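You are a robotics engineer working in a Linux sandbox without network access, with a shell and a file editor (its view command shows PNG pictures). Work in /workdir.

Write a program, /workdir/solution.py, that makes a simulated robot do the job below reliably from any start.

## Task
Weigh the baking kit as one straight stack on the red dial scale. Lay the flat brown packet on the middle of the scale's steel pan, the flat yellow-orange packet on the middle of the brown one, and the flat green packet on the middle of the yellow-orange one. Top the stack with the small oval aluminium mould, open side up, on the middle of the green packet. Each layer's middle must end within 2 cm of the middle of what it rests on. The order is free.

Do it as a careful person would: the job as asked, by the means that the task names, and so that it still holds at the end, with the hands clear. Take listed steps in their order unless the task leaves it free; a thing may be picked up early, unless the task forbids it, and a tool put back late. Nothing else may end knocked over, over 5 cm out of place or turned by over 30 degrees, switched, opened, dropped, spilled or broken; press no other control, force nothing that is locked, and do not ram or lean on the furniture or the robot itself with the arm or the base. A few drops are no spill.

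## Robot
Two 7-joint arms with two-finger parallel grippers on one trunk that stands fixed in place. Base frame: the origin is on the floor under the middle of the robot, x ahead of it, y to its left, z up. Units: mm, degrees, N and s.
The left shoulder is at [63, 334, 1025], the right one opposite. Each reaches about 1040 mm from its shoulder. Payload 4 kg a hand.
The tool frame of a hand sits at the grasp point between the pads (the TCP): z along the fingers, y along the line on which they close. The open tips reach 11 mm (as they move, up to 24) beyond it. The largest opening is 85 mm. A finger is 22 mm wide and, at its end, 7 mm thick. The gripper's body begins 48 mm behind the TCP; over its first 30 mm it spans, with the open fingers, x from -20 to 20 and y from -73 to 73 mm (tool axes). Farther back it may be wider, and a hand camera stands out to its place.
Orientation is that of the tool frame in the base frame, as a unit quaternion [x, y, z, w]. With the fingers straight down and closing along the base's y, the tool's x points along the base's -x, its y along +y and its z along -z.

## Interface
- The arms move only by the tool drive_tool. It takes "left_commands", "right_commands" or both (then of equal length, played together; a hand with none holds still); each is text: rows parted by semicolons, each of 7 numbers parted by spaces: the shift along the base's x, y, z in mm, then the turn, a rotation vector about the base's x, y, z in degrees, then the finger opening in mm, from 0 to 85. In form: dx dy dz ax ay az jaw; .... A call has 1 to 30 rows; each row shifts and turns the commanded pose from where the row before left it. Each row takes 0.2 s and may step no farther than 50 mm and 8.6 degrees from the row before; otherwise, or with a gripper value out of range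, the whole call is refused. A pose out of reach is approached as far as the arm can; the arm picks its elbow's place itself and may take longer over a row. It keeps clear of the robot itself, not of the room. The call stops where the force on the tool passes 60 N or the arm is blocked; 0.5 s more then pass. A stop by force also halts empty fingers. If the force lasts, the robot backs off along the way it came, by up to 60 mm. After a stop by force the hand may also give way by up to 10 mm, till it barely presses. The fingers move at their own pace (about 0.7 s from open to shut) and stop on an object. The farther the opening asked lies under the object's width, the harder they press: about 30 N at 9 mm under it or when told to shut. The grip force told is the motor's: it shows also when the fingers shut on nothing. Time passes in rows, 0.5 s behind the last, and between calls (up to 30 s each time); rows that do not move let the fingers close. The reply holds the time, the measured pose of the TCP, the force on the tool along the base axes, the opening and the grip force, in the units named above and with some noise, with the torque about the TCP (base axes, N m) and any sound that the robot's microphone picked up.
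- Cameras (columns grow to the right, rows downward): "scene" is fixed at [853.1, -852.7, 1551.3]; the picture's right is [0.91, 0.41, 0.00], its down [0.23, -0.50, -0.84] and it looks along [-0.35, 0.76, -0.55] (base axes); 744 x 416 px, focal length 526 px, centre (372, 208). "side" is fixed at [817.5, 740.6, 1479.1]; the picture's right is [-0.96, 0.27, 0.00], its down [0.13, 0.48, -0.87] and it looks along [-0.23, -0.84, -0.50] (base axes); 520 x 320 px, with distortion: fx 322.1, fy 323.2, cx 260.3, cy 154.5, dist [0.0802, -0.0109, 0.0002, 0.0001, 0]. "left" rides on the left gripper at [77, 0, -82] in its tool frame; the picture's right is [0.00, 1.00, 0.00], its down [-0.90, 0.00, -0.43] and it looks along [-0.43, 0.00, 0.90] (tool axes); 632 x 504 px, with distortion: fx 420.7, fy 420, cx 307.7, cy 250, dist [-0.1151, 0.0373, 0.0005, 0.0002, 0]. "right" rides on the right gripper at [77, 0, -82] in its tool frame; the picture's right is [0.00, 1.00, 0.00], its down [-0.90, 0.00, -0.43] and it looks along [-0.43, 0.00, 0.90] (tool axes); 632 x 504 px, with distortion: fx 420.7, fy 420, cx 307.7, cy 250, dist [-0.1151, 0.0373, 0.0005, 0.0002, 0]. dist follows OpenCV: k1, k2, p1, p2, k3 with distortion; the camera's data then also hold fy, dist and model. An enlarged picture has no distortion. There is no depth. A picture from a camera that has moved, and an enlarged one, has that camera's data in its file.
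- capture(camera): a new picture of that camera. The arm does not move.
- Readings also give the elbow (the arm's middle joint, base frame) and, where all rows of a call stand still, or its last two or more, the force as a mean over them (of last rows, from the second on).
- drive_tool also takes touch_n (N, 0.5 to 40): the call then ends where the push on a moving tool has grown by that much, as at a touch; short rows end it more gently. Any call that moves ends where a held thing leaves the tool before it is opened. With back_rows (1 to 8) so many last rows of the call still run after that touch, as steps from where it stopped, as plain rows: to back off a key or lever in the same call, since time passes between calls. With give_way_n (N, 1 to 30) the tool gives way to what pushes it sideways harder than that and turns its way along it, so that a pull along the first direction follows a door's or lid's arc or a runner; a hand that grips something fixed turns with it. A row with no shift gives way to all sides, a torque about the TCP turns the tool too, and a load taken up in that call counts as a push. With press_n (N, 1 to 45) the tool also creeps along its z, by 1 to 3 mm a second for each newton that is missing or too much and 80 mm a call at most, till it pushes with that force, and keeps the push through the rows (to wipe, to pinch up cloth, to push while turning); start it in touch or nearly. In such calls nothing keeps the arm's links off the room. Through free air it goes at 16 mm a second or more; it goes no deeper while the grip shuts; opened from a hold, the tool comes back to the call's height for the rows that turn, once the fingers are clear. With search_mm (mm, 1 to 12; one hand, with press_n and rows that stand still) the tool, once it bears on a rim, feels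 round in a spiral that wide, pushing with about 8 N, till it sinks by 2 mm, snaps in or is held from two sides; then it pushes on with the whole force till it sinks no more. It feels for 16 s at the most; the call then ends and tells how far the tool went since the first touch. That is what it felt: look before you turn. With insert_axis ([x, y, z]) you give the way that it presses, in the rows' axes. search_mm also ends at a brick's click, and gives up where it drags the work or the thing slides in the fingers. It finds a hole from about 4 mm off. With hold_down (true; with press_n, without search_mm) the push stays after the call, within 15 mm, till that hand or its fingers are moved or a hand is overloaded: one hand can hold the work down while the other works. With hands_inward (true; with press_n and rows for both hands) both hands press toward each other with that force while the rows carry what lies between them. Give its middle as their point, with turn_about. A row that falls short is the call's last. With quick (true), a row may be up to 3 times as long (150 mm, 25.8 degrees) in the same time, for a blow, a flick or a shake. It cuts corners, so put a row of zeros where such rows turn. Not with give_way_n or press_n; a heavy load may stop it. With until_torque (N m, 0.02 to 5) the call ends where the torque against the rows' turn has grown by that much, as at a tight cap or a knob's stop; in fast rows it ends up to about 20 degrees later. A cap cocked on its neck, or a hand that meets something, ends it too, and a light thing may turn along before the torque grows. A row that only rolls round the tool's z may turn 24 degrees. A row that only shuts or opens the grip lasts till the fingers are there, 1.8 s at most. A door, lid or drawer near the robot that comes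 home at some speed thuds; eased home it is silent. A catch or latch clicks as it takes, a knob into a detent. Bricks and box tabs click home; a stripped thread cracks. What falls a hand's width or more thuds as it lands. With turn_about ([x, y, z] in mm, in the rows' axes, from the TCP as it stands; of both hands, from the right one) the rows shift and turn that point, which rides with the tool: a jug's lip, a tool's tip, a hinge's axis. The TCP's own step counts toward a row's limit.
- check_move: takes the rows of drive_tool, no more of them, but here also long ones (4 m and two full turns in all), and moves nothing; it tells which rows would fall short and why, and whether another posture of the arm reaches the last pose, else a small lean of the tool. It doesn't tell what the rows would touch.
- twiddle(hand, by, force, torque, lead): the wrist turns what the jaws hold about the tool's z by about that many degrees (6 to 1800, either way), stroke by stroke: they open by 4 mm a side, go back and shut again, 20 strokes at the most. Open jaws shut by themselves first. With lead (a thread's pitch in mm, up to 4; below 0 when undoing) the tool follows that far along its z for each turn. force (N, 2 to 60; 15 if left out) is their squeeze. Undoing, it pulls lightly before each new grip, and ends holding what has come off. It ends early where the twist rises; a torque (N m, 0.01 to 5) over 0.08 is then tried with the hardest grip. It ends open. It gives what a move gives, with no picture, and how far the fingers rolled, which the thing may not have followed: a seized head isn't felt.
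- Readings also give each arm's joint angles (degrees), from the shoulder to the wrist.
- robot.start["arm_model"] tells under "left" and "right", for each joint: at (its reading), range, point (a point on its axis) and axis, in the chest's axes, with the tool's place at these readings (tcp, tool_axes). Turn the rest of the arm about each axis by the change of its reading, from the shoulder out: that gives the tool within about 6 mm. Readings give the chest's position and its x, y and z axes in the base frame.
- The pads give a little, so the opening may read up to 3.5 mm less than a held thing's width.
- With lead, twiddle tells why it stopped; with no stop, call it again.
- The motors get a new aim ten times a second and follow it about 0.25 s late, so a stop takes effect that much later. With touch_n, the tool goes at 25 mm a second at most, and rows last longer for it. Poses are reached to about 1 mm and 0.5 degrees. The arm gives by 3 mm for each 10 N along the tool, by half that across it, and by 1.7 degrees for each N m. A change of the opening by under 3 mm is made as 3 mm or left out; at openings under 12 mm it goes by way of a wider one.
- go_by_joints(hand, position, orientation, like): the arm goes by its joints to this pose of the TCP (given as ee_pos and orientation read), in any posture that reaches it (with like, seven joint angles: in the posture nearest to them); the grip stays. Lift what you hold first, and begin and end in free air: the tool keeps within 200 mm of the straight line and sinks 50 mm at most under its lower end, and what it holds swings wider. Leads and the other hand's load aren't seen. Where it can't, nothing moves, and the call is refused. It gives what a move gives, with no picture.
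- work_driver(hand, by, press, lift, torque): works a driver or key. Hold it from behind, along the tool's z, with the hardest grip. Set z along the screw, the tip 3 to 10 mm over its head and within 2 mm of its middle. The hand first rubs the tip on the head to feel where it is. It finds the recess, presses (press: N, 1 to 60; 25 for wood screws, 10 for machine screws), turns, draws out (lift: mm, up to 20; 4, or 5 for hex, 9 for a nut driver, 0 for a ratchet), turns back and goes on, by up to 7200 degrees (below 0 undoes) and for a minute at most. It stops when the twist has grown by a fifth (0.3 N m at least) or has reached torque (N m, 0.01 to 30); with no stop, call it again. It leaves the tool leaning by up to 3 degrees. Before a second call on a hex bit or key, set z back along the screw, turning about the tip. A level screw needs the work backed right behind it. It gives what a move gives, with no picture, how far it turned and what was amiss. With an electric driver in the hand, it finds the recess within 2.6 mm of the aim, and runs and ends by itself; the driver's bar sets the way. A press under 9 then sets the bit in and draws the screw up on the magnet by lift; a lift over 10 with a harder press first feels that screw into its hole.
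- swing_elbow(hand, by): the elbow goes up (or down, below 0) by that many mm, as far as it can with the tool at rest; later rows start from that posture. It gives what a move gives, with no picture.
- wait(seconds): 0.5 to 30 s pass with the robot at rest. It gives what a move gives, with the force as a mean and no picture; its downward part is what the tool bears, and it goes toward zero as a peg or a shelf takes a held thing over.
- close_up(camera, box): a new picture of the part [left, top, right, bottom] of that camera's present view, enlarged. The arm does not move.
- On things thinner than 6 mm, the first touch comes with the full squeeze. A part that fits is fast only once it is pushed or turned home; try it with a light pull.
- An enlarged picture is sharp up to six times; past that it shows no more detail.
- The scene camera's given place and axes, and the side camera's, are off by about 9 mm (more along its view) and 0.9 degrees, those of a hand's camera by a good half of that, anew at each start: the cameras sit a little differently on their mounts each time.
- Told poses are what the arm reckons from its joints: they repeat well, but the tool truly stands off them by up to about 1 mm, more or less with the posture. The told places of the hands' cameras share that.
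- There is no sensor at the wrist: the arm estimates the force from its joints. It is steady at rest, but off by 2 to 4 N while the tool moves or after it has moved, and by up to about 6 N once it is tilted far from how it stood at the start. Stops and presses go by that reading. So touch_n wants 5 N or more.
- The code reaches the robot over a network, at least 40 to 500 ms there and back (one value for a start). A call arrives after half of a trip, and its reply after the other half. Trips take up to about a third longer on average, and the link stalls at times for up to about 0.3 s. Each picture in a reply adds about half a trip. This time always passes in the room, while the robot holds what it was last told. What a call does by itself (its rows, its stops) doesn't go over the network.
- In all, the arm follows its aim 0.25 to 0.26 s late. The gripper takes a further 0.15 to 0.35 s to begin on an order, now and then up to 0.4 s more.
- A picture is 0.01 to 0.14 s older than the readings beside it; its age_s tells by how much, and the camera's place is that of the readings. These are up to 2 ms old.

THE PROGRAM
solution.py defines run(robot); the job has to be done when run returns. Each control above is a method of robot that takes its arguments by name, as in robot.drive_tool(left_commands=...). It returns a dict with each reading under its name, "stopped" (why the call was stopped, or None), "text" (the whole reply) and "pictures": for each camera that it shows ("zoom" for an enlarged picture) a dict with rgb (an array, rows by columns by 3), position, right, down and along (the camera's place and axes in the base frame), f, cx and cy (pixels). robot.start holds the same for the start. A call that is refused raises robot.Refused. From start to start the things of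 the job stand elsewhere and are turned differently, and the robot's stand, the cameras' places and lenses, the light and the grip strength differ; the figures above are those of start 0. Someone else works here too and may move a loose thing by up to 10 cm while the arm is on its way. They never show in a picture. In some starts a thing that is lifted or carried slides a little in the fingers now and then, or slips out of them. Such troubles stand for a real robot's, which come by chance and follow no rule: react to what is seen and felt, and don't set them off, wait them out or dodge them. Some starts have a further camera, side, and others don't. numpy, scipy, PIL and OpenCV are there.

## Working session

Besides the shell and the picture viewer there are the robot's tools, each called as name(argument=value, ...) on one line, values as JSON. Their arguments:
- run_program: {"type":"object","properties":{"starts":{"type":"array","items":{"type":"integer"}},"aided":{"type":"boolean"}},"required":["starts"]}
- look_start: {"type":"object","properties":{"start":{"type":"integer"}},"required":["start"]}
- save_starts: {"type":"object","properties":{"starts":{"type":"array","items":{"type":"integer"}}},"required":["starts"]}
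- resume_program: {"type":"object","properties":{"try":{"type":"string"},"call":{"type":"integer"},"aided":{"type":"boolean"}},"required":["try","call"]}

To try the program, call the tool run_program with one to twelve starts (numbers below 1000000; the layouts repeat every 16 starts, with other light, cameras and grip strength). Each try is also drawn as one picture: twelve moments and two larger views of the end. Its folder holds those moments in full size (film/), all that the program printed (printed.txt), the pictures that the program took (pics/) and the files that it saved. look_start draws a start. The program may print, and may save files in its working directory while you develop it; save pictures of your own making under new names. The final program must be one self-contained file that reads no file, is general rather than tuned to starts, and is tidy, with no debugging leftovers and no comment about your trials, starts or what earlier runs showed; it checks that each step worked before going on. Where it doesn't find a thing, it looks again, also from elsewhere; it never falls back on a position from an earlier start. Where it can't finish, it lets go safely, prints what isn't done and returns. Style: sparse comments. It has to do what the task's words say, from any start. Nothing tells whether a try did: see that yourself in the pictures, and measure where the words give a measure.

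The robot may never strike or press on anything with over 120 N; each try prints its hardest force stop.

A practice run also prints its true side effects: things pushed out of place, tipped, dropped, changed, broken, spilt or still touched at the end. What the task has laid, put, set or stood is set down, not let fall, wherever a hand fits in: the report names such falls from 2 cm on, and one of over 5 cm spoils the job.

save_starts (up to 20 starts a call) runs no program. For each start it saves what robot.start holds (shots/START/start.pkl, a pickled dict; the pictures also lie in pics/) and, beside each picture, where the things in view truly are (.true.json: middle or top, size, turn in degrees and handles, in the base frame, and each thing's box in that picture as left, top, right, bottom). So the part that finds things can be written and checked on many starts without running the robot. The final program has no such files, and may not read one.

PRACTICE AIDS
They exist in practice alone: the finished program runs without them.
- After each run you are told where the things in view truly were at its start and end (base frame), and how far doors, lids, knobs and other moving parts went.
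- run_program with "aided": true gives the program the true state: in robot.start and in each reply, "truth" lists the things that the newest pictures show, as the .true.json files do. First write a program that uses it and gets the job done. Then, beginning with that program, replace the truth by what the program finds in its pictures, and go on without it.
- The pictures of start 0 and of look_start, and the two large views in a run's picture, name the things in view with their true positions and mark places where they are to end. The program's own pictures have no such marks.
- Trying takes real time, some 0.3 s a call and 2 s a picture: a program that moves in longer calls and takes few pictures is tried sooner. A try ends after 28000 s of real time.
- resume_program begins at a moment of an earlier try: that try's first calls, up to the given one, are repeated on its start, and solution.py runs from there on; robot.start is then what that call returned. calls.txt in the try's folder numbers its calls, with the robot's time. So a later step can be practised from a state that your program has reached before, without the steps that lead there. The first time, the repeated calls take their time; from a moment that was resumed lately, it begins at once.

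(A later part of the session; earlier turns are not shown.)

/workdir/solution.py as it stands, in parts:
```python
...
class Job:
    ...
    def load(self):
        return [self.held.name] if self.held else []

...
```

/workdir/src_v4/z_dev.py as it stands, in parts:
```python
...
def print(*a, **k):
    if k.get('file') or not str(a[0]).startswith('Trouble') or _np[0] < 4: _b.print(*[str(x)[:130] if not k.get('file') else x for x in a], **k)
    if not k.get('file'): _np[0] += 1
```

View /workdir/runs/025_start9143/film.png

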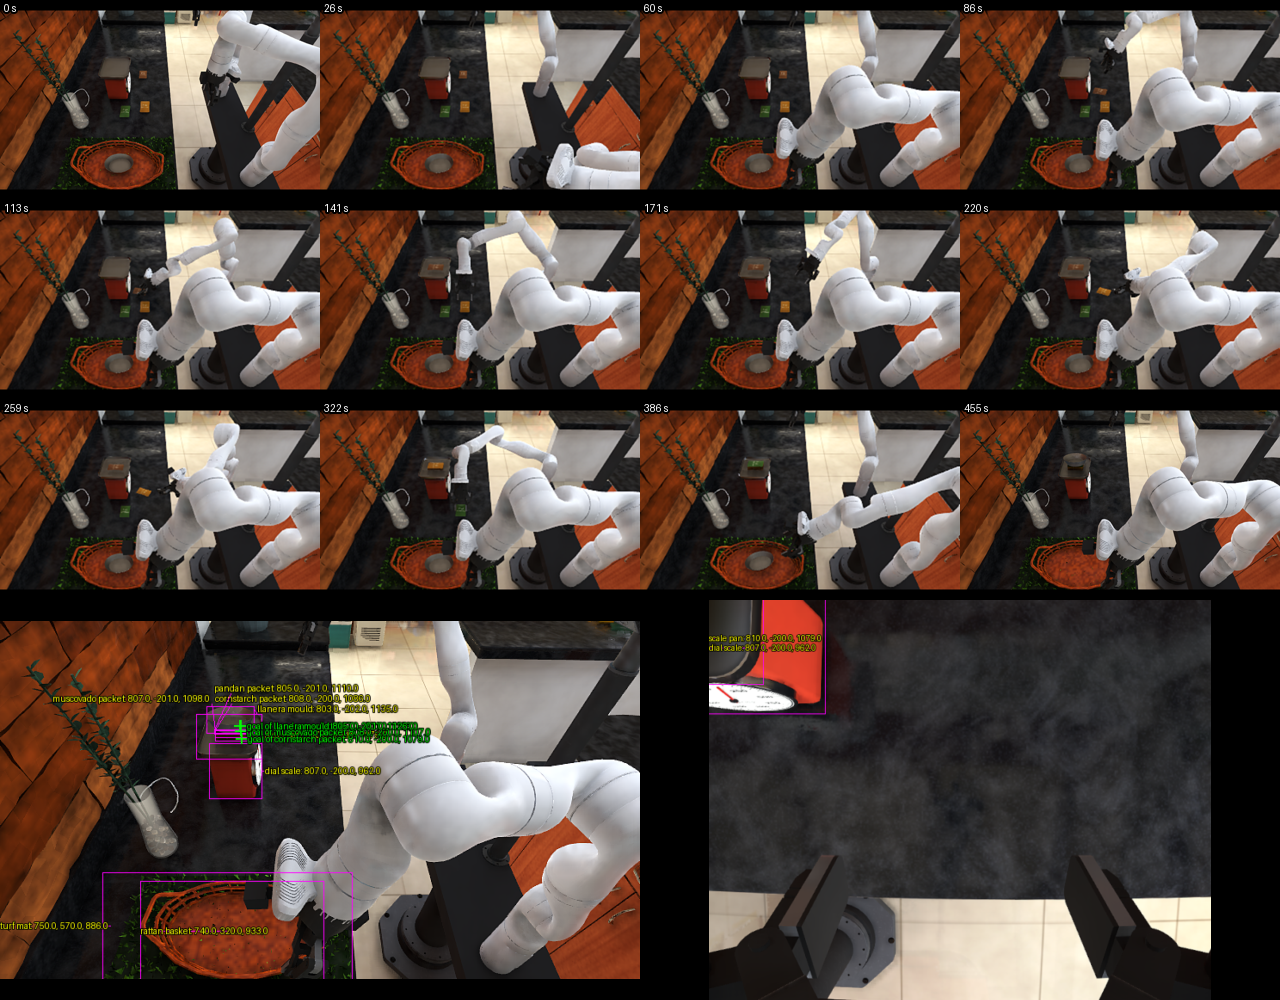

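```bash
cd /workdir/runs/025_start144 && ls . pics | head -70; grep -n "" calls.txt | sed -n 100,140p | cut -c1-220
```

```text
.:
calls.txt
film
film.png
pics
printed.txt
solution.py

pics:
000_left.json
000_left.png
000_right.json
000_right.png
000_scene.json
000_scene.png
000_side.json
000_side.png
005_right.json
005_right.png
008_right.json
008_right.png
011_right.json
011_right.png
015_right.json
015_right.png
020_left.json
020_left.png
023_left.json
023_left.png
027_left.json
027_left.png
030_left.json
030_left.png
037_right.json
037_right.png
044_right.json
044_right.png
048_right.json
048_right.png
051_right.json
051_right.png
053_right.json
053_right.png
063_right.json
063_right.png
067_right.json
067_right.png
074_right.json
074_right.png
078_right.json
078_right.png
081_right.json
081_right.png
083_right.json
083_right.png
093_right.json
093_right.png
096_right.json
096_right.png
106_right.json
106_right.png
109_right.json
109_right.png
113_right.json
113_right.png
117_right.json
117_right.png
124_right.json
124_right.png
127_right.json
100:100 157.3 s drive_tool
101:101 159.1 s drive_tool
102:102 160.9 s drive_tool
103:103 160.9 s capture
104:104 161.2 s check_move
105:105 165.4 s drive_tool
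106:106 165.5 s capture
107:107 165.9 s check_move
108:108 168.2 s drive_tool
109:109 168.3 s capture
110:110 169.5 s drive_tool
111:111 169.6 s capture
112:112 172.3 s drive_tool
113:113 173.1 s drive_tool
114:114 174.3 s drive_tool
115:115 176.0 s drive_tool
116:116 176.1 s check_move
117:117 177.9 s drive_tool
118:118 179.0 s drive_tool
119:119 179.1 s capture
120:120 180.0 s check_move
121:121 181.8 s drive_tool
122:122 181.9 s check_move
123:123 185.6 s drive_tool
124:124 185.6 s capture
125:125 187.8 s drive_tool
126:126 188.8 s drive_tool
127:127 191.7 s drive_tool
128:128 193.1 s drive_tool
129:129 194.8 s drive_tool
130:130 194.9 s capture
131:131 195.4 s check_move
132:132 198.9 s drive_tool
133:133 204.1 s drive_tool
134:134 204.8 s drive_tool
135:135 206.2 s drive_tool
136:136 208.0 s drive_tool
137:137 209.3 s drive_tool
138:138 209.4 s capture
139:139 209.6 s check_move
140:140 213.3 s drive_tool
```

```bash
cd /workdir/runs/025_start144 && cat printed.txt; sed -n 88,104p calls.txt; ls pics | grep png | tr '\n' ' '; python3 - <<'E'
import cv2,glob,numpy as np
fs=[f for f in sorted(glob.glob('pics/*.png')) if 90<=int(f.split('/')[1][:3])<=118]
ims=[]
for f in fs:
    i=cv2.resize(cv2.imread(f),(421,336)); cv2.putText(i,f[5:],(5,20),0,0.6,(0,255,255),2); ims.append(i)
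while len(ims)%3: ims.append(0*ims[0])
cv2.imwrite('/workdir/v144.png',np.vstack([np.hstack(ims[k:k+3]) for k in range(0,len(ims),3)]))
E
```

```text
Trouble: something is in the way at the green packet
Done: the packets and the mould are stacked on the scale.
88 133.9 s capture
89 134.0 s check_move
90 136.8 s drive_tool
91 136.8 s capture
92 137.0 s check_move
93 142.9 s drive_tool
94 142.9 s capture
95 145.3 s check_move
96 151.4 s drive_tool
97 151.5 s capture
98 152.5 s drive_tool
99 156.4 s drive_tool
100 157.3 s drive_tool
101 159.1 s drive_tool
102 160.9 s drive_tool
103 160.9 s capture
104 161.2 s check_move
000_left.png 000_right.png 000_scene.png 000_side.png 005_right.png 008_right.png 011_right.png 015_right.png 020_left.png 023_left.png 027_left.png 030_left.png 037_right.png 044_right.png 048_right.png 051_right.png 053_right.png 063_right.png 067_right.png 074_right.png 078_right.png 081_right.png 083_right.png 093_right.png 096_right.png 106_right.png 109_right.png 113_right.png 117_right.png 124_right.png 127_right.png 130_right.png 133_right.png 142_right.png 147_left.png 154_left.png 163_left.png 169_right.png 176_right.png 179_right.png 183_right.png 185_right.png 194_right.png 
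```

View /workdir/v144.png

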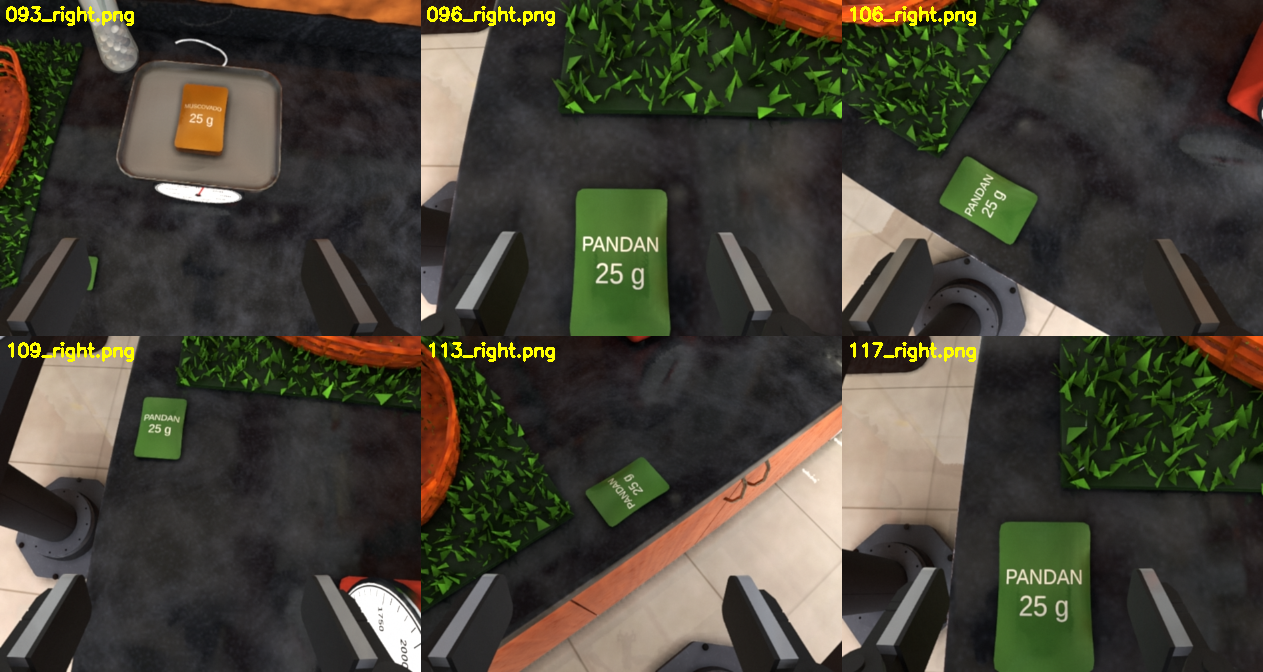

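```bash
cd /workdir && cat > lastpics.py <<'E'
import cv2,glob,sys,numpy as np
ims=[]
for d in sorted(glob.glob('/workdir/runs/'+sys.argv[1])):
    f=sorted(glob.glob(d+'/pics/*.png'))[-1]
    i=cv2.resize(cv2.imread(f)[0:336,100:520],(320,256)); cv2.putText(i,d.split('start')[-1],(5,20),0,0.6,(0,255,255),2); ims.append(i)
while len(ims)%4: ims.append(0*ims[0])
cv2.imwrite('/workdir/vlast.png',np.vstack([np.hstack(ims[k:k+4]) for k in range(0,len(ims),4)]))
E
python3 lastpics.py '025*'
```

```text
(no output)
```

View /workdir/vlast.png

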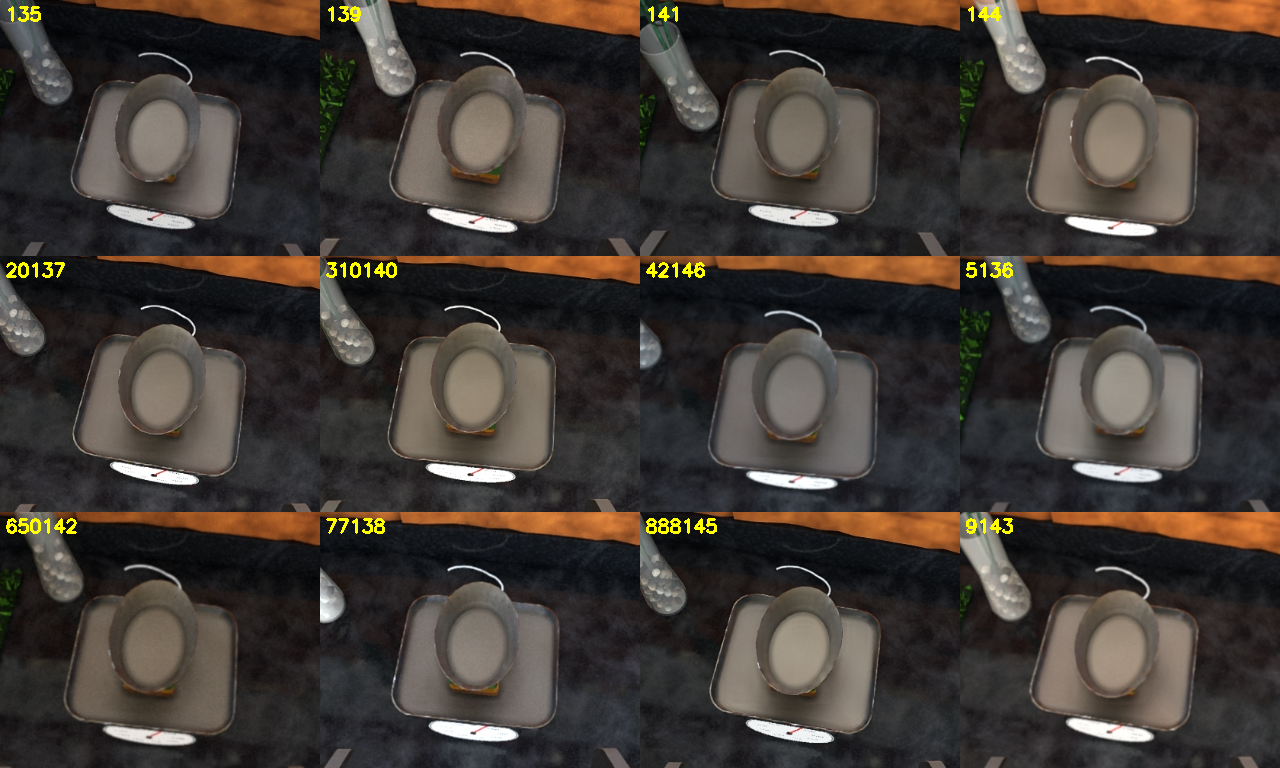

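run_program(starts=[147,148,149,150,152,154,159,480003,480004,480005,480008,480015], aided=false)

```text
start 147: the program ran to its end; ended at 286 s after 183 calls; force stops 0; side effects: none; picture: runs/026_start147/film.png
truly, at the start (base frame, mm): cornstarch packet middle [836.0, -374.0, 886.0], turned 0.0 degrees; dial scale pan top [810.0, -200.0, 1080.0], turned -90.0 degrees; muscovado packet middle [561.0, -103.0, 886.0], turned 0.0 degrees; pandan packet middle [645.0, 36.0, 886.0], turned 0.0 degrees; llanera mould middle [789.0, 280.0, 916.0], turned 0.0 degrees
truly, at the end (base frame, mm): cornstarch packet middle [811.0, -198.0, 1086.0], turned -90.0 degrees; dial scale pan top [810.0, -200.0, 1079.0], turned -90.0 degrees; muscovado packet middle [811.0, -198.0, 1098.0], turned -91.0 degrees; pandan packet middle [811.0, -197.0, 1110.0], turned -91.0 degrees; llanera mould middle [811.0, -198.0, 1135.0], turned 0.0 degrees; scale pan middle [810.0, -200.0, 1079.0], slid to 1.2 (shut -3.0, open 24.0); ribbed canister middle [724.0, 760.0, 1004.0], turned 0.0 degrees; turf mat middle [799.0, 530.0, 886.0], turned 0.0 degrees; wooden kitchen sign middle [945.0, 565.0, 1083.0], turned -10.0 degrees; rattan basket middle [789.0, 280.0, 933.0], turned -6.0 degrees; dial scale middle [807.0, -200.0, 962.0], turned -90.0 degrees; ribbed canister middle [829.0, 760.0, 1004.0], turned 0.0 degrees
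truly, parts that move: scale pan slides from -3 (shut) to 24 (open) mm: -0 at the start, -0 to 4.1 on the way, 1.2 at the end
Trouble: the fingers did not land on the brown packet
Done: the packets and the mould are stacked on the scale.

start 148: the program ran to its end; ended at 295 s after 188 calls; force stops 0; side effects: none; picture: runs/026_start148/film.png
truly, at the start (base frame, mm): cornstarch packet middle [607.0, -307.0, 886.0], turned 0.0 degrees; dial scale pan top [810.0, -250.0, 1080.0], turned -90.0 degrees; muscovado packet middle [636.0, -196.0, 886.0], turned 0.0 degrees; pandan packet middle [839.0, 79.0, 886.0], turned 0.0 degrees; llanera mould middle [740.0, 308.0, 916.0], turned 0.0 degrees
truly, at the end (base frame, mm): cornstarch packet middle [809.0, -250.0, 1086.0], turned 90.0 degrees; dial scale pan top [810.0, -250.0, 1079.0], turned -90.0 degrees; muscovado packet middle [809.0, -250.0, 1098.0], turned -90.0 degrees; pandan packet middle [809.0, -251.0, 1110.0], turned -90.0 degrees; llanera mould middle [807.0, -252.0, 1135.0], turned -1.0 degrees; scale pan middle [810.0, -250.0, 1079.0], slid to 1.2 (shut -3.0, open 24.0); wooden kitchen sign middle [896.0, 593.0, 1083.0], turned -10.0 degrees; rattan basket middle [740.0, 308.0, 933.0], turned -6.0 degrees; turf mat middle [750.0, 558.0, 886.0], turned 0.0 degrees; ribbed canister middle [675.0, 788.0, 1004.0], turned 0.0 degrees; dial scale middle [807.0, -250.0, 962.0], turned -90.0 degrees
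truly, parts that move: scale pan slides from -3 (shut) to 24 (open) mm: -0 at the start, -0 to 3 on the way, 1.2 at the end
Trouble: the fingers did not land on the green packet
Done: the packets and the mould are stacked on the scale.

start 149: the program ran to its end; ended at 209 s after 140 calls; force stops 0; side effects: none; picture: runs/026_start149/film.png
truly, at the start (base frame, mm): cornstarch packet middle [644.0, -299.0, 886.0], turned 0.0 degrees; dial scale pan top [810.0, -300.0, 1080.0], turned -90.0 degrees; muscovado packet middle [519.0, -343.0, 886.0], turned 0.0 degrees; pandan packet middle [686.0, -96.0, 886.0], turned 0.0 degrees; llanera mould middle [771.0, 180.0, 916.0], turned 0.0 degrees
truly, at the end (base frame, mm): cornstarch packet middle [811.0, -300.0, 1086.0], turned 90.0 degrees; dial scale pan top [810.0, -300.0, 1079.0], turned -90.0 degrees; muscovado packet middle [811.0, -300.0, 1098.0], turned 90.0 degrees; pandan packet middle [810.0, -300.0, 1110.0], turned -91.0 degrees; llanera mould middle [810.0, -301.0, 1135.0], turned 0.0 degrees; scale pan middle [810.0, -300.0, 1079.0], slid to 1.2 (shut -3.0, open 24.0); ribbed canister middle [706.0, 660.0, 1004.0], turned 0.0 degrees; ribbed canister middle [811.0, 660.0, 1004.0], turned 0.0 degrees; dial scale middle [807.0, -300.0, 962.0], turned -90.0 degrees; wooden kitchen sign middle [927.0, 465.0, 1083.0], turned -10.0 degrees; turf mat middle [781.0, 430.0, 886.0], turned 0.0 degrees
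truly, parts that move: scale pan slides from -3 (shut) to 24 (open) mm: -0 at the start, -0 to 4.1 on the way, 1.2 at the end
Done: the packets and the mould are stacked on the scale.

start 150: the program ran to its end; ended at 263 s after 174 calls; force stops 0; side effects: none; picture: runs/026_start150/film.png
truly, at the start (base frame, mm): cornstarch packet middle [688.0, -151.0, 886.0], turned 0.0 degrees; dial scale pan top [810.0, -250.0, 1080.0], turned -90.0 degrees; muscovado packet middle [544.0, -113.0, 886.0], turned 0.0 degrees; pandan packet middle [740.0, 15.0, 886.0], turned 0.0 degrees; llanera mould middle [671.0, 230.0, 916.0], turned 0.0 degrees; rattan basket middle [671.0, 230.0, 933.0], turned -6.0 degrees
truly, at the end (base frame, mm): cornstarch packet middle [809.0, -250.0, 1086.0], turned -90.0 degrees; dial scale pan top [810.0, -250.0, 1079.0], turned -90.0 degrees; muscovado packet middle [809.0, -249.0, 1098.0], turned -90.0 degrees; pandan packet middle [808.0, -249.0, 1110.0], turned -90.0 degrees; llanera mould middle [807.0, -249.0, 1135.0], turned 1.0 degrees; wooden kitchen sign middle [827.0, 515.0, 1083.0], turned -10.0 degrees; ribbed canister middle [606.0, 710.0, 1004.0], turned 0.0 degrees; scale pan middle [810.0, -250.0, 1079.0], slid to 1.2 (shut -3.0, open 24.0); ribbed canister middle [711.0, 710.0, 1004.0], turned 0.0 degrees; turf mat middle [681.0, 480.0, 886.0], turned 0.0 degrees; dial scale middle [807.0, -250.0, 962.0], turned -90.0 degrees; rattan basket middle [671.0, 230.0, 933.0], turned -6.0 degrees
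truly, parts that move: scale pan slides from -3 (shut) to 24 (open) mm: -0 at the start, -0 to 4.4 on the way, 1.2 at the end
Trouble: the fingers missed the yellow packet
Done: the packets and the mould are stacked on the scale.

start 152: the program ran to its end; ended at 378 s after 237 calls; force stops 0; side effects: none; picture: runs/026_start152/film.png
truly, at the start (base frame, mm): cornstarch packet middle [630.0, -468.0, 886.0], turned 0.0 degrees; dial scale pan top [810.0, -250.0, 1080.0], turned -90.0 degrees; muscovado packet middle [680.0, -140.0, 886.0], turned 0.0 degrees; pandan packet middle [792.0, -107.0, 886.0], turned 0.0 degrees; llanera mould middle [740.0, 272.0, 916.0], turned 0.0 degrees
truly, at the end (base frame, mm): cornstarch packet middle [809.0, -249.0, 1086.0], turned 89.0 degrees; dial scale pan top [810.0, -250.0, 1079.0], turned -90.0 degrees; muscovado packet middle [810.0, -251.0, 1098.0], turned -91.0 degrees; pandan packet middle [810.0, -251.0, 1110.0], turned -91.0 degrees; llanera mould middle [810.0, -251.0, 1135.0], turned -1.0 degrees; scale pan middle [810.0, -250.0, 1079.0], slid to 1.2 (shut -3.0, open 24.0); turf mat middle [750.0, 522.0, 886.0], turned 0.0 degrees; rattan basket middle [740.0, 272.0, 933.0], turned -6.0 degrees; dial scale middle [807.0, -250.0, 962.0], turned -90.0 degrees
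truly, parts that move: scale pan slides from -3 (shut) to 24 (open) mm: -0 at the start, -0 to 4.3 on the way, 1.2 at the end
Trouble: the right hand did not get there: stopped in row 24 (right hand): the held thing left the tool; the commanded pose is now the measured one
Trouble: the right hand did not get there: stopped in row 5 (right hand): the held thing left the tool; the commanded pose is now the measured one
Done: the packets and the mould are stacked on the scale.

start 154: the program ran to its end; ended at 267 s after 178 calls; force stops 0; side effects: none; picture: runs/026_start154/film.png
truly, at the start (base frame, mm): cornstarch packet middle [772.0, -206.0, 886.0], turned 0.0 degrees; dial scale pan top [810.0, -50.0, 1080.0], turned -90.0 degrees; muscovado packet middle [560.0, 61.0, 886.0], turned 0.0 degrees; pandan packet middle [698.0, 215.0, 886.0], turned 0.0 degrees; llanera mould middle [694.0, 430.0, 916.0], turned 0.0 degrees
truly, at the end (base frame, mm): cornstarch packet middle [809.0, -50.0, 1086.0], turned -90.0 degrees; dial scale pan top [810.0, -50.0, 1079.0], turned -90.0 degrees; muscovado packet middle [811.0, -49.0, 1098.0], turned -90.0 degrees; pandan packet middle [811.0, -49.0, 1110.0], turned -90.0 degrees; llanera mould middle [812.0, -50.0, 1135.0], turned 1.0 degrees; rattan basket middle [694.0, 430.0, 933.0], turned -6.0 degrees; wooden kitchen sign middle [850.0, 715.0, 1083.0], turned -10.0 degrees; turf mat middle [704.0, 680.0, 886.0], turned 0.0 degrees
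truly, parts that move: scale pan slides from -3 (shut) to 24 (open) mm: -0 at the start, -0 to 4.3 on the way, 1.2 at the end
Done: the packets and the mould are stacked on the scale.

start 159: the program ran to its end; ended at 263 s after 154 calls; force stops 0; side effects: none; picture: runs/026_start159/film.png
truly, at the start (base frame, mm): cornstarch packet middle [537.0, -248.0, 886.0], turned 0.0 degrees; dial scale pan top [810.0, -300.0, 1080.0], turned -90.0 degrees; muscovado packet middle [615.0, -251.0, 886.0], turned 0.0 degrees; pandan packet middle [665.0, 36.0, 886.0], turned 0.0 degrees; llanera mould middle [740.0, 305.0, 916.0], turned 0.0 degrees; scale pan middle [810.0, -300.0, 1081.0], slid to -0.0 (shut -3.0, open 24.0)
truly, at the end (base frame, mm): cornstarch packet middle [810.0, -300.0, 1086.0], turned -90.0 degrees; dial scale pan top [810.0, -300.0, 1079.0], turned -90.0 degrees; muscovado packet middle [812.0, -300.0, 1098.0], turned 89.0 degrees; pandan packet middle [810.0, -301.0, 1110.0], turned -91.0 degrees; llanera mould middle [812.0, -302.0, 1135.0], turned 0.0 degrees; scale pan middle [810.0, -300.0, 1079.0], slid to 1.2 (shut -3.0, open 24.0); dial scale middle [807.0, -300.0, 962.0], turned -90.0 degrees; wooden kitchen sign middle [896.0, 590.0, 1083.0], turned -10.0 degrees; turf mat middle [750.0, 555.0, 886.0], turned 0.0 degrees; rattan basket middle [740.0, 305.0, 933.0], turned -6.0 degrees; ribbed canister middle [675.0, 785.0, 1004.0], turned 0.0 degrees; ribbed canister middle [780.0, 785.0, 1004.0], turned 0.0 degrees
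truly, parts that move: scale pan slides from -3 (shut) to 24 (open) mm: -0 at the start, -0 to 3.9 on the way, 1.2 at the end
Done: the packets and the mould are stacked on the scale.

start 480003: the program ran to its end; ended at 260 s after 164 calls; force stops 0; side effects: none; picture: runs/026_start480003/film.png
truly, at the start (base frame, mm): cornstarch packet middle [836.0, -374.0, 886.0], turned 0.0 degrees; dial scale pan top [810.0, -200.0, 1080.0], turned -90.0 degrees; muscovado packet middle [561.0, -103.0, 886.0], turned 0.0 degrees; pandan packet middle [645.0, 36.0, 886.0], turned 0.0 degrees; llanera mould middle [789.0, 280.0, 916.0], turned 0.0 degrees
truly, at the end (base frame, mm): cornstarch packet middle [810.0, -199.0, 1086.0], turned 90.0 degrees; dial scale pan top [810.0, -200.0, 1079.0], turned -90.0 degrees; muscovado packet middle [810.0, -200.0, 1098.0], turned -89.0 degrees; pandan packet middle [809.0, -200.0, 1110.0], turned -89.0 degrees; llanera mould middle [808.0, -200.0, 1135.0], turned 0.0 degrees; scale pan middle [810.0, -200.0, 1079.0], slid to 1.2 (shut -3.0, open 24.0); ribbed canister middle [724.0, 760.0, 1004.0], turned 0.0 degrees; turf mat middle [799.0, 530.0, 886.0], turned 0.0 degrees; wooden kitchen sign middle [945.0, 565.0, 1083.0], turned -10.0 degrees; rattan basket middle [789.0, 280.0, 933.0], turned -6.0 degrees; ribbed canister middle [829.0, 760.0, 1004.0], turned 0.0 degrees; dial scale middle [807.0, -200.0, 962.0], turned -90.0 degrees
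truly, parts that move: scale pan slides from -3 (shut) to 24 (open) mm: -0 at the start, -0 to 4.1 on the way, 1.2 at the end
Done: the packets and the mould are stacked on the scale.

start 480004: the program ran to its end; ended at 311 s after 191 calls; force stops 0; side effects: none; picture: runs/026_start480004/film.png
truly, at the start (base frame, mm): cornstarch packet middle [607.0, -307.0, 886.0], turned 0.0 degrees; dial scale pan top [810.0, -250.0, 1080.0], turned -90.0 degrees; muscovado packet middle [636.0, -196.0, 886.0], turned 0.0 degrees; pandan packet middle [839.0, 79.0, 886.0], turned 0.0 degrees; llanera mould middle [740.0, 308.0, 916.0], turned 0.0 degrees
truly, at the end (base frame, mm): cornstarch packet middle [810.0, -250.0, 1086.0], turned 90.0 degrees; dial scale pan top [810.0, -250.0, 1079.0], turned -90.0 degrees; muscovado packet middle [808.0, -249.0, 1098.0], turned -90.0 degrees; pandan packet middle [808.0, -248.0, 1110.0], turned -91.0 degrees; llanera mould middle [809.0, -248.0, 1135.0], turned -2.0 degrees; scale pan middle [810.0, -250.0, 1079.0], slid to 1.2 (shut -3.0, open 24.0); wooden kitchen sign middle [896.0, 593.0, 1083.0], turned -10.0 degrees; turf mat middle [750.0, 558.0, 886.0], turned 0.0 degrees; rattan basket middle [740.0, 308.0, 933.0], turned -6.0 degrees; ribbed canister middle [675.0, 788.0, 1004.0], turned 0.0 degrees; dial scale middle [807.0, -250.0, 962.0], turned -90.0 degrees; ribbed canister middle [780.0, 788.0, 1004.0], turned 0.0 degrees
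truly, parts that move: scale pan slides from -3 (shut) to 24 (open) mm: -0 at the start, -0 to 4.3 on the way, 1.2 at the end
Trouble: something is in the way at the mould
Done: the packets and the mould are stacked on the scale.

start 480005: the program ran to its end; ended at 279 s after 161 calls; force stops 0; side effects: none; picture: runs/026_start480005/film.png
truly, at the start (base frame, mm): cornstarch packet middle [644.0, -299.0, 886.0], turned 0.0 degrees; dial scale pan top [810.0, -300.0, 1080.0], turned -90.0 degrees; muscovado packet middle [519.0, -343.0, 886.0], turned 0.0 degrees; pandan packet middle [686.0, -96.0, 886.0], turned 0.0 degrees; llanera mould middle [771.0, 180.0, 916.0], turned 0.0 degrees
truly, at the end (base frame, mm): cornstarch packet middle [809.0, -300.0, 1086.0], turned 90.0 degrees; dial scale pan top [810.0, -300.0, 1079.0], turned -90.0 degrees; muscovado packet middle [809.0, -300.0, 1098.0], turned 90.0 degrees; pandan packet middle [808.0, -301.0, 1110.0], turned -89.0 degrees; llanera mould middle [806.0, -300.0, 1135.0], turned 1.0 degrees; scale pan middle [810.0, -300.0, 1079.0], slid to 1.2 (shut -3.0, open 24.0); ribbed canister middle [706.0, 660.0, 1004.0], turned 0.0 degrees; ribbed canister middle [811.0, 660.0, 1004.0], turned 0.0 degrees; dial scale middle [807.0, -300.0, 962.0], turned -90.0 degrees; wooden kitchen sign middle [927.0, 465.0, 1083.0], turned -10.0 degrees; turf mat middle [781.0, 430.0, 886.0], turned 0.0 degrees
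truly, parts that move: scale pan slides from -3 (shut) to 24 (open) mm: -0 at the start, -0 to 3.9 on the way, 1.2 at the end
Done: the packets and the mould are stacked on the scale.

start 480008: the program ran to its end; ended at 302 s after 176 calls; force stops 0; side effects: none; picture: runs/026_start480008/film.png
truly, at the start (base frame, mm): cornstarch packet middle [630.0, -468.0, 886.0], turned 0.0 degrees; dial scale pan top [810.0, -250.0, 1080.0], turned -90.0 degrees; muscovado packet middle [680.0, -140.0, 886.0], turned 0.0 degrees; pandan packet middle [792.0, -107.0, 886.0], turned 0.0 degrees; llanera mould middle [740.0, 272.0, 916.0], turned 0.0 degrees
truly, at the end (base frame, mm): cornstarch packet middle [810.0, -250.0, 1086.0], turned 90.0 degrees; dial scale pan top [810.0, -250.0, 1079.0], turned -90.0 degrees; muscovado packet middle [811.0, -249.0, 1098.0], turned -91.0 degrees; pandan packet middle [810.0, -249.0, 1110.0], turned -91.0 degrees; llanera mould middle [809.0, -248.0, 1135.0], turned 0.0 degrees; scale pan middle [810.0, -250.0, 1079.0], slid to 1.2 (shut -3.0, open 24.0); wooden kitchen sign middle [896.0, 557.0, 1083.0], turned -10.0 degrees; turf mat middle [750.0, 522.0, 886.0], turned 0.0 degrees; dial scale middle [807.0, -250.0, 962.0], turned -90.0 degrees; rattan basket middle [740.0, 272.0, 933.0], turned -6.0 degrees
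truly, parts that move: scale pan slides from -3 (shut) to 24 (open) mm: -0 at the start, -0 to 4.3 on the way, 1.2 at the end
Trouble: the right hand did not get there: stopped in row 8 (right hand): the held thing left the tool; the commanded pose is now the measured one
Done: the packets and the mould are stacked on the scale.

start 480015: the program ran to its end; ended at 228 s after 155 calls; force stops 0; side effects: none; picture: runs/026_start480015/film.png
truly, at the start (base frame, mm): cornstarch packet middle [537.0, -248.0, 886.0], turned 0.0 degrees; dial scale pan top [810.0, -300.0, 1080.0], turned -90.0 degrees; muscovado packet middle [615.0, -251.0, 886.0], turned 0.0 degrees; pandan packet middle [665.0, 36.0, 886.0], turned 0.0 degrees; llanera mould middle [740.0, 305.0, 916.0], turned 0.0 degrees
truly, at the end (base frame, mm): cornstarch packet middle [811.0, -300.0, 1086.0], turned -90.0 degrees; dial scale pan top [810.0, -300.0, 1079.0], turned -90.0 degrees; muscovado packet middle [811.0, -300.0, 1098.0], turned 89.0 degrees; pandan packet middle [810.0, -300.0, 1110.0], turned -91.0 degrees; llanera mould middle [809.0, -300.0, 1135.0], turned 0.0 degrees; scale pan middle [810.0, -300.0, 1079.0], slid to 1.2 (shut -3.0, open 24.0); dial scale middle [807.0, -300.0, 962.0], turned -90.0 degrees; wooden kitchen sign middle [896.0, 590.0, 1083.0], turned -10.0 degrees; turf mat middle [750.0, 555.0, 886.0], turned 0.0 degrees; rattan basket middle [740.0, 305.0, 933.0], turned -6.0 degrees; ribbed canister middle [675.0, 785.0, 1004.0], turned 0.0 degrees; ribbed canister middle [780.0, 785.0, 1004.0], turned 0.0 degrees
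truly, parts that move: scale pan slides from -3 (shut) to 24 (open) mm: -0 at the start, -0 to 3.9 on the way, 1.2 at the end
Done: the packets and the mould are stacked on the scale.
```

```bash
cd /workdir && python3 lastpics.py '026*'; cmp solution.py runs/026_start147/solution.py && echo same; python3 - <<'E'
import cv2,glob,json,numpy as np
# hand pictures in order with the camera's height and place, to find the looks before and after each missed grasp
for s in ('147','148','150','480004'):
    out=[]
    for f in sorted(glob.glob(f'/workdir/runs/026_start{s}/pics/*.json')):
        n=f.split('/')[-1][:-5]
        if int(n[:3])<32: continue
        p=json.load(open(f))['position']; out.append(f"{n[:5]}({p[0]:.0f},{p[1]:.0f},{p[2]:.0f})")
    print(s,' '.join(out))
E
```

```text
same
147 037_r(859,-367,1085) 048_r(800,-372,1298) 051_r(664,-531,1199) 055_r(701,-222,1330) 058_r(672,-365,1208) 062_r(783,-344,1086) 072_r(675,-346,1084) 076_r(678,-346,1072) 083_r(679,-345,1071) 087_r(676,-200,1294) 090_r(810,-200,1255) 092_r(811,-200,1229) 102_r(646,-228,1408) 105_r(561,-105,1069) 112_r(562,-106,1070) 116_r(676,-198,1308) 119_r(811,-198,1253) 121_r(813,-198,1241) 130_r(648,-228,1420) 134_r(645,32,1071) 141_r(647,33,1071) 144_r(676,-196,1319) 147_r(813,-199,1266) 150_r(815,-198,1255) 159_r(648,-226,1433) 164_l(814,198,1094) 171_l(815,213,1096) 182_l(725,-46,1075) 188_r(698,-23,1077) 194_r(707,-14,1080) 198_r(681,-184,1345) 201_r(806,-265,1289) 203_r(804,-266,1279) 212_r(648,-228,1458)
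148 037_r(605,-304,1070) 045_r(607,-305,1070) 049_r(663,-250,1296) 052_r(797,-249,1256) 054_r(798,-248,1229) 064_r(641,-269,1408) 068_r(635,-201,1071) 076_r(635,-198,1070) 080_r(667,-249,1307) 083_r(801,-250,1253) 085_r(800,-250,1241) 095_r(642,-268,1420) 101_l(836,78,1086) 110_l(804,87,1186) 113_l(633,-28,1197) 117_l(766,225,1207) 120_l(683,128,1208) 126_r(798,-8,1085) 136_r(650,-7,1084) 139_r(656,-9,1071) 146_r(654,-8,1070) 149_r(665,-252,1322) 153_r(802,-250,1267) 155_r(803,-250,1256) 164_r(642,-270,1432) 169_l(785,388,1089) 176_l(787,371,1090) 188_l(807,109,1067) 194_r(738,107,1076) 200_r(735,96,1078) 204_r(665,-262,1345) 207_r(784,-187,1293) 209_r(785,-186,1279) 218_r(642,-270,1456)
150 037_r(684,-147,1080) 047_r(645,-133,1083) 051_r(648,-143,1067) 059_r(650,-143,1070) 063_r(667,-251,1297) 066_r(802,-247,1258) 068_r(802,-248,1232) 078_r(640,-270,1407) 081_r(544,-118,1069) 093_r(520,-144,1186) 096_r(541,-348,1197) 100_r(417,-7,1208) 107_r(524,-174,1071) 114_r(525,-175,1070) 118_r(666,-250,1310) 121_r(803,-247,1257) 123_r(802,-248,1245) 132_r(641,-270,1419) 136_r(762,15,1083) 145_r(655,15,1081) 148_r(633,12,1069) 155_r(636,13,1070) 158_r(664,-250,1321) 162_r(801,-246,1268) 164_r(803,-247,1256) 172_r(639,-270,1432) 176_r(662,149,1096) 182_r(658,160,1097) 186_r(671,-240,1347) 189_r(790,-315,1295) 191_r(792,-316,1283) 200_r(637,-268,1456)
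480004 037_r(609,-302,1070) 045_r(608,-305,1070) 049_r(671,-250,1296) 052_r(807,-250,1256) 054_r(807,-251,1230) 057_r(815,-252,1237) 067_r(646,-268,1408) 071_r(639,-199,1070) 078_r(637,-198,1070) 082_r(673,-255,1308) 086_r(809,-250,1254) 088_r(810,-249,1247) 098_r(645,-269,1421) 104_l(835,80,1085) 114_l(634,78,1083) 120_r(641,73,1072) 127_r(643,77,1071) 131_r(665,-246,1317) 134_r(778,-247,1259) 136_r(800,-242,1256) 145_r(645,-267,1433) 151_l(784,388,1089) 161_l(701,310,1234) 164_l(680,191,1217) 167_l(581,480,1245) 171_l(607,314,1216) 174_l(713,247,1088) 181_l(715,258,1091) 192_l(703,-54,1071) 198_r(665,-20,1078) 204_r(676,-11,1080) 207_r(677,-238,1346) 211_r(795,-317,1290) 213_r(801,-316,1280) 222_r(644,-267,1457)
```

View /workdir/vlast.png

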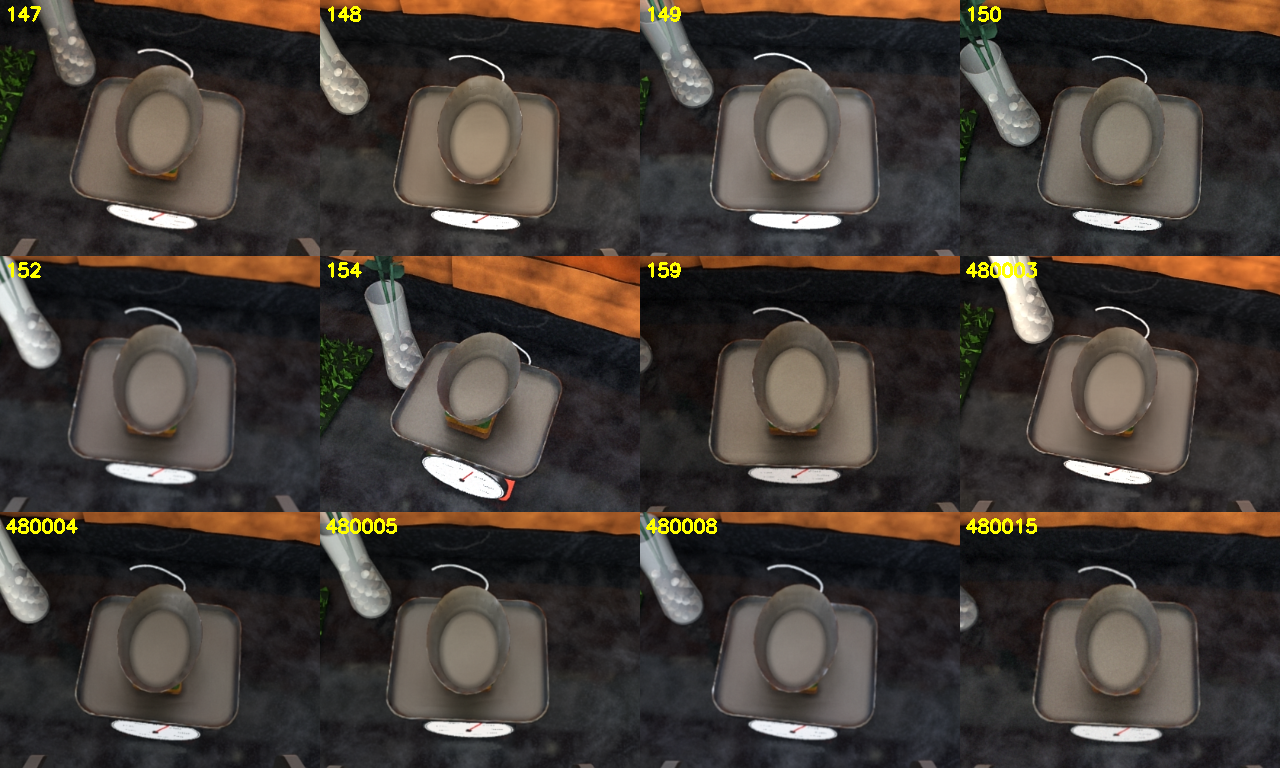

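```bash
cd /workdir && python3 - <<'E'
import cv2,numpy as np
rows=[]
for s,ns in (('147',['037_right','048_right','062_right']),('148',['101_left','110_left','126_right']),('150',['081_right','093_right','107_right']),('480004',['151_left','161_left','174_left'])):
    ims=[]
    for n in ns:
        i=cv2.resize(cv2.imread(f'runs/026_start{s}/pics/{n}.png'),(352,280)); cv2.putText(i,s+' '+n,(5,20),0,0.6,(0,255,255),2); ims.append(i)
    rows.append(np.hstack(ims))
cv2.imwrite('vmiss.png',np.vstack(rows))
E
grep -c "left the tool" runs/025*/printed.txt runs/026*/printed.txt | grep -v ':0'; grep -h Trouble runs/025*/printed.txt runs/026*/printed.txt | grep -v "left the tool"
```

```text
runs/025_start139/printed.txt:2
runs/025_start141/printed.txt:1
runs/025_start9143/printed.txt:5
runs/026_start152/printed.txt:2
runs/026_start480008/printed.txt:1
Trouble: something is in the way at the green packet
Trouble: the fingers did not land on the brown packet
Trouble: the fingers did not land on the green packet
Trouble: the fingers missed the yellow packet
Trouble: something is in the way at the mould
```

View /workdir/vmiss.png

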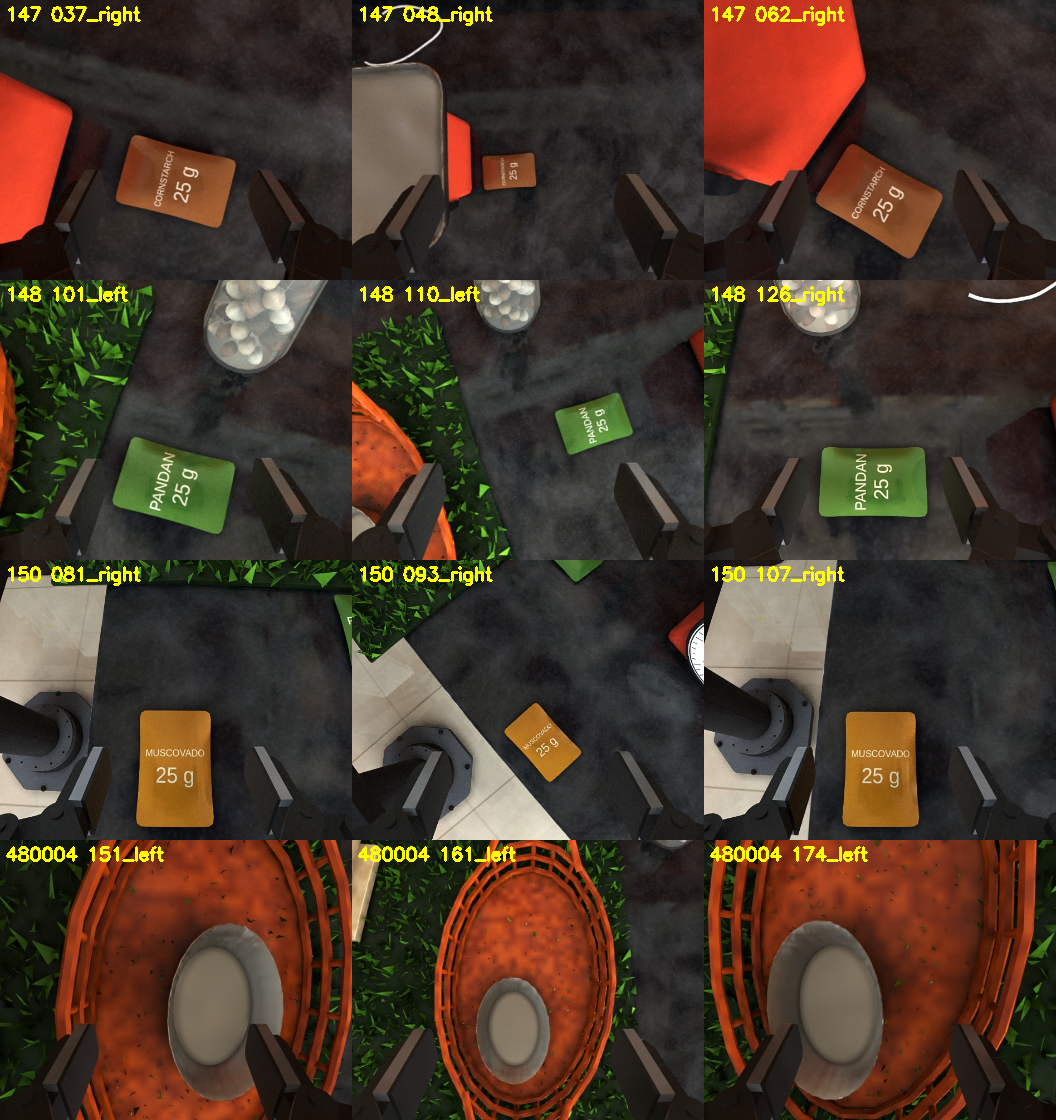

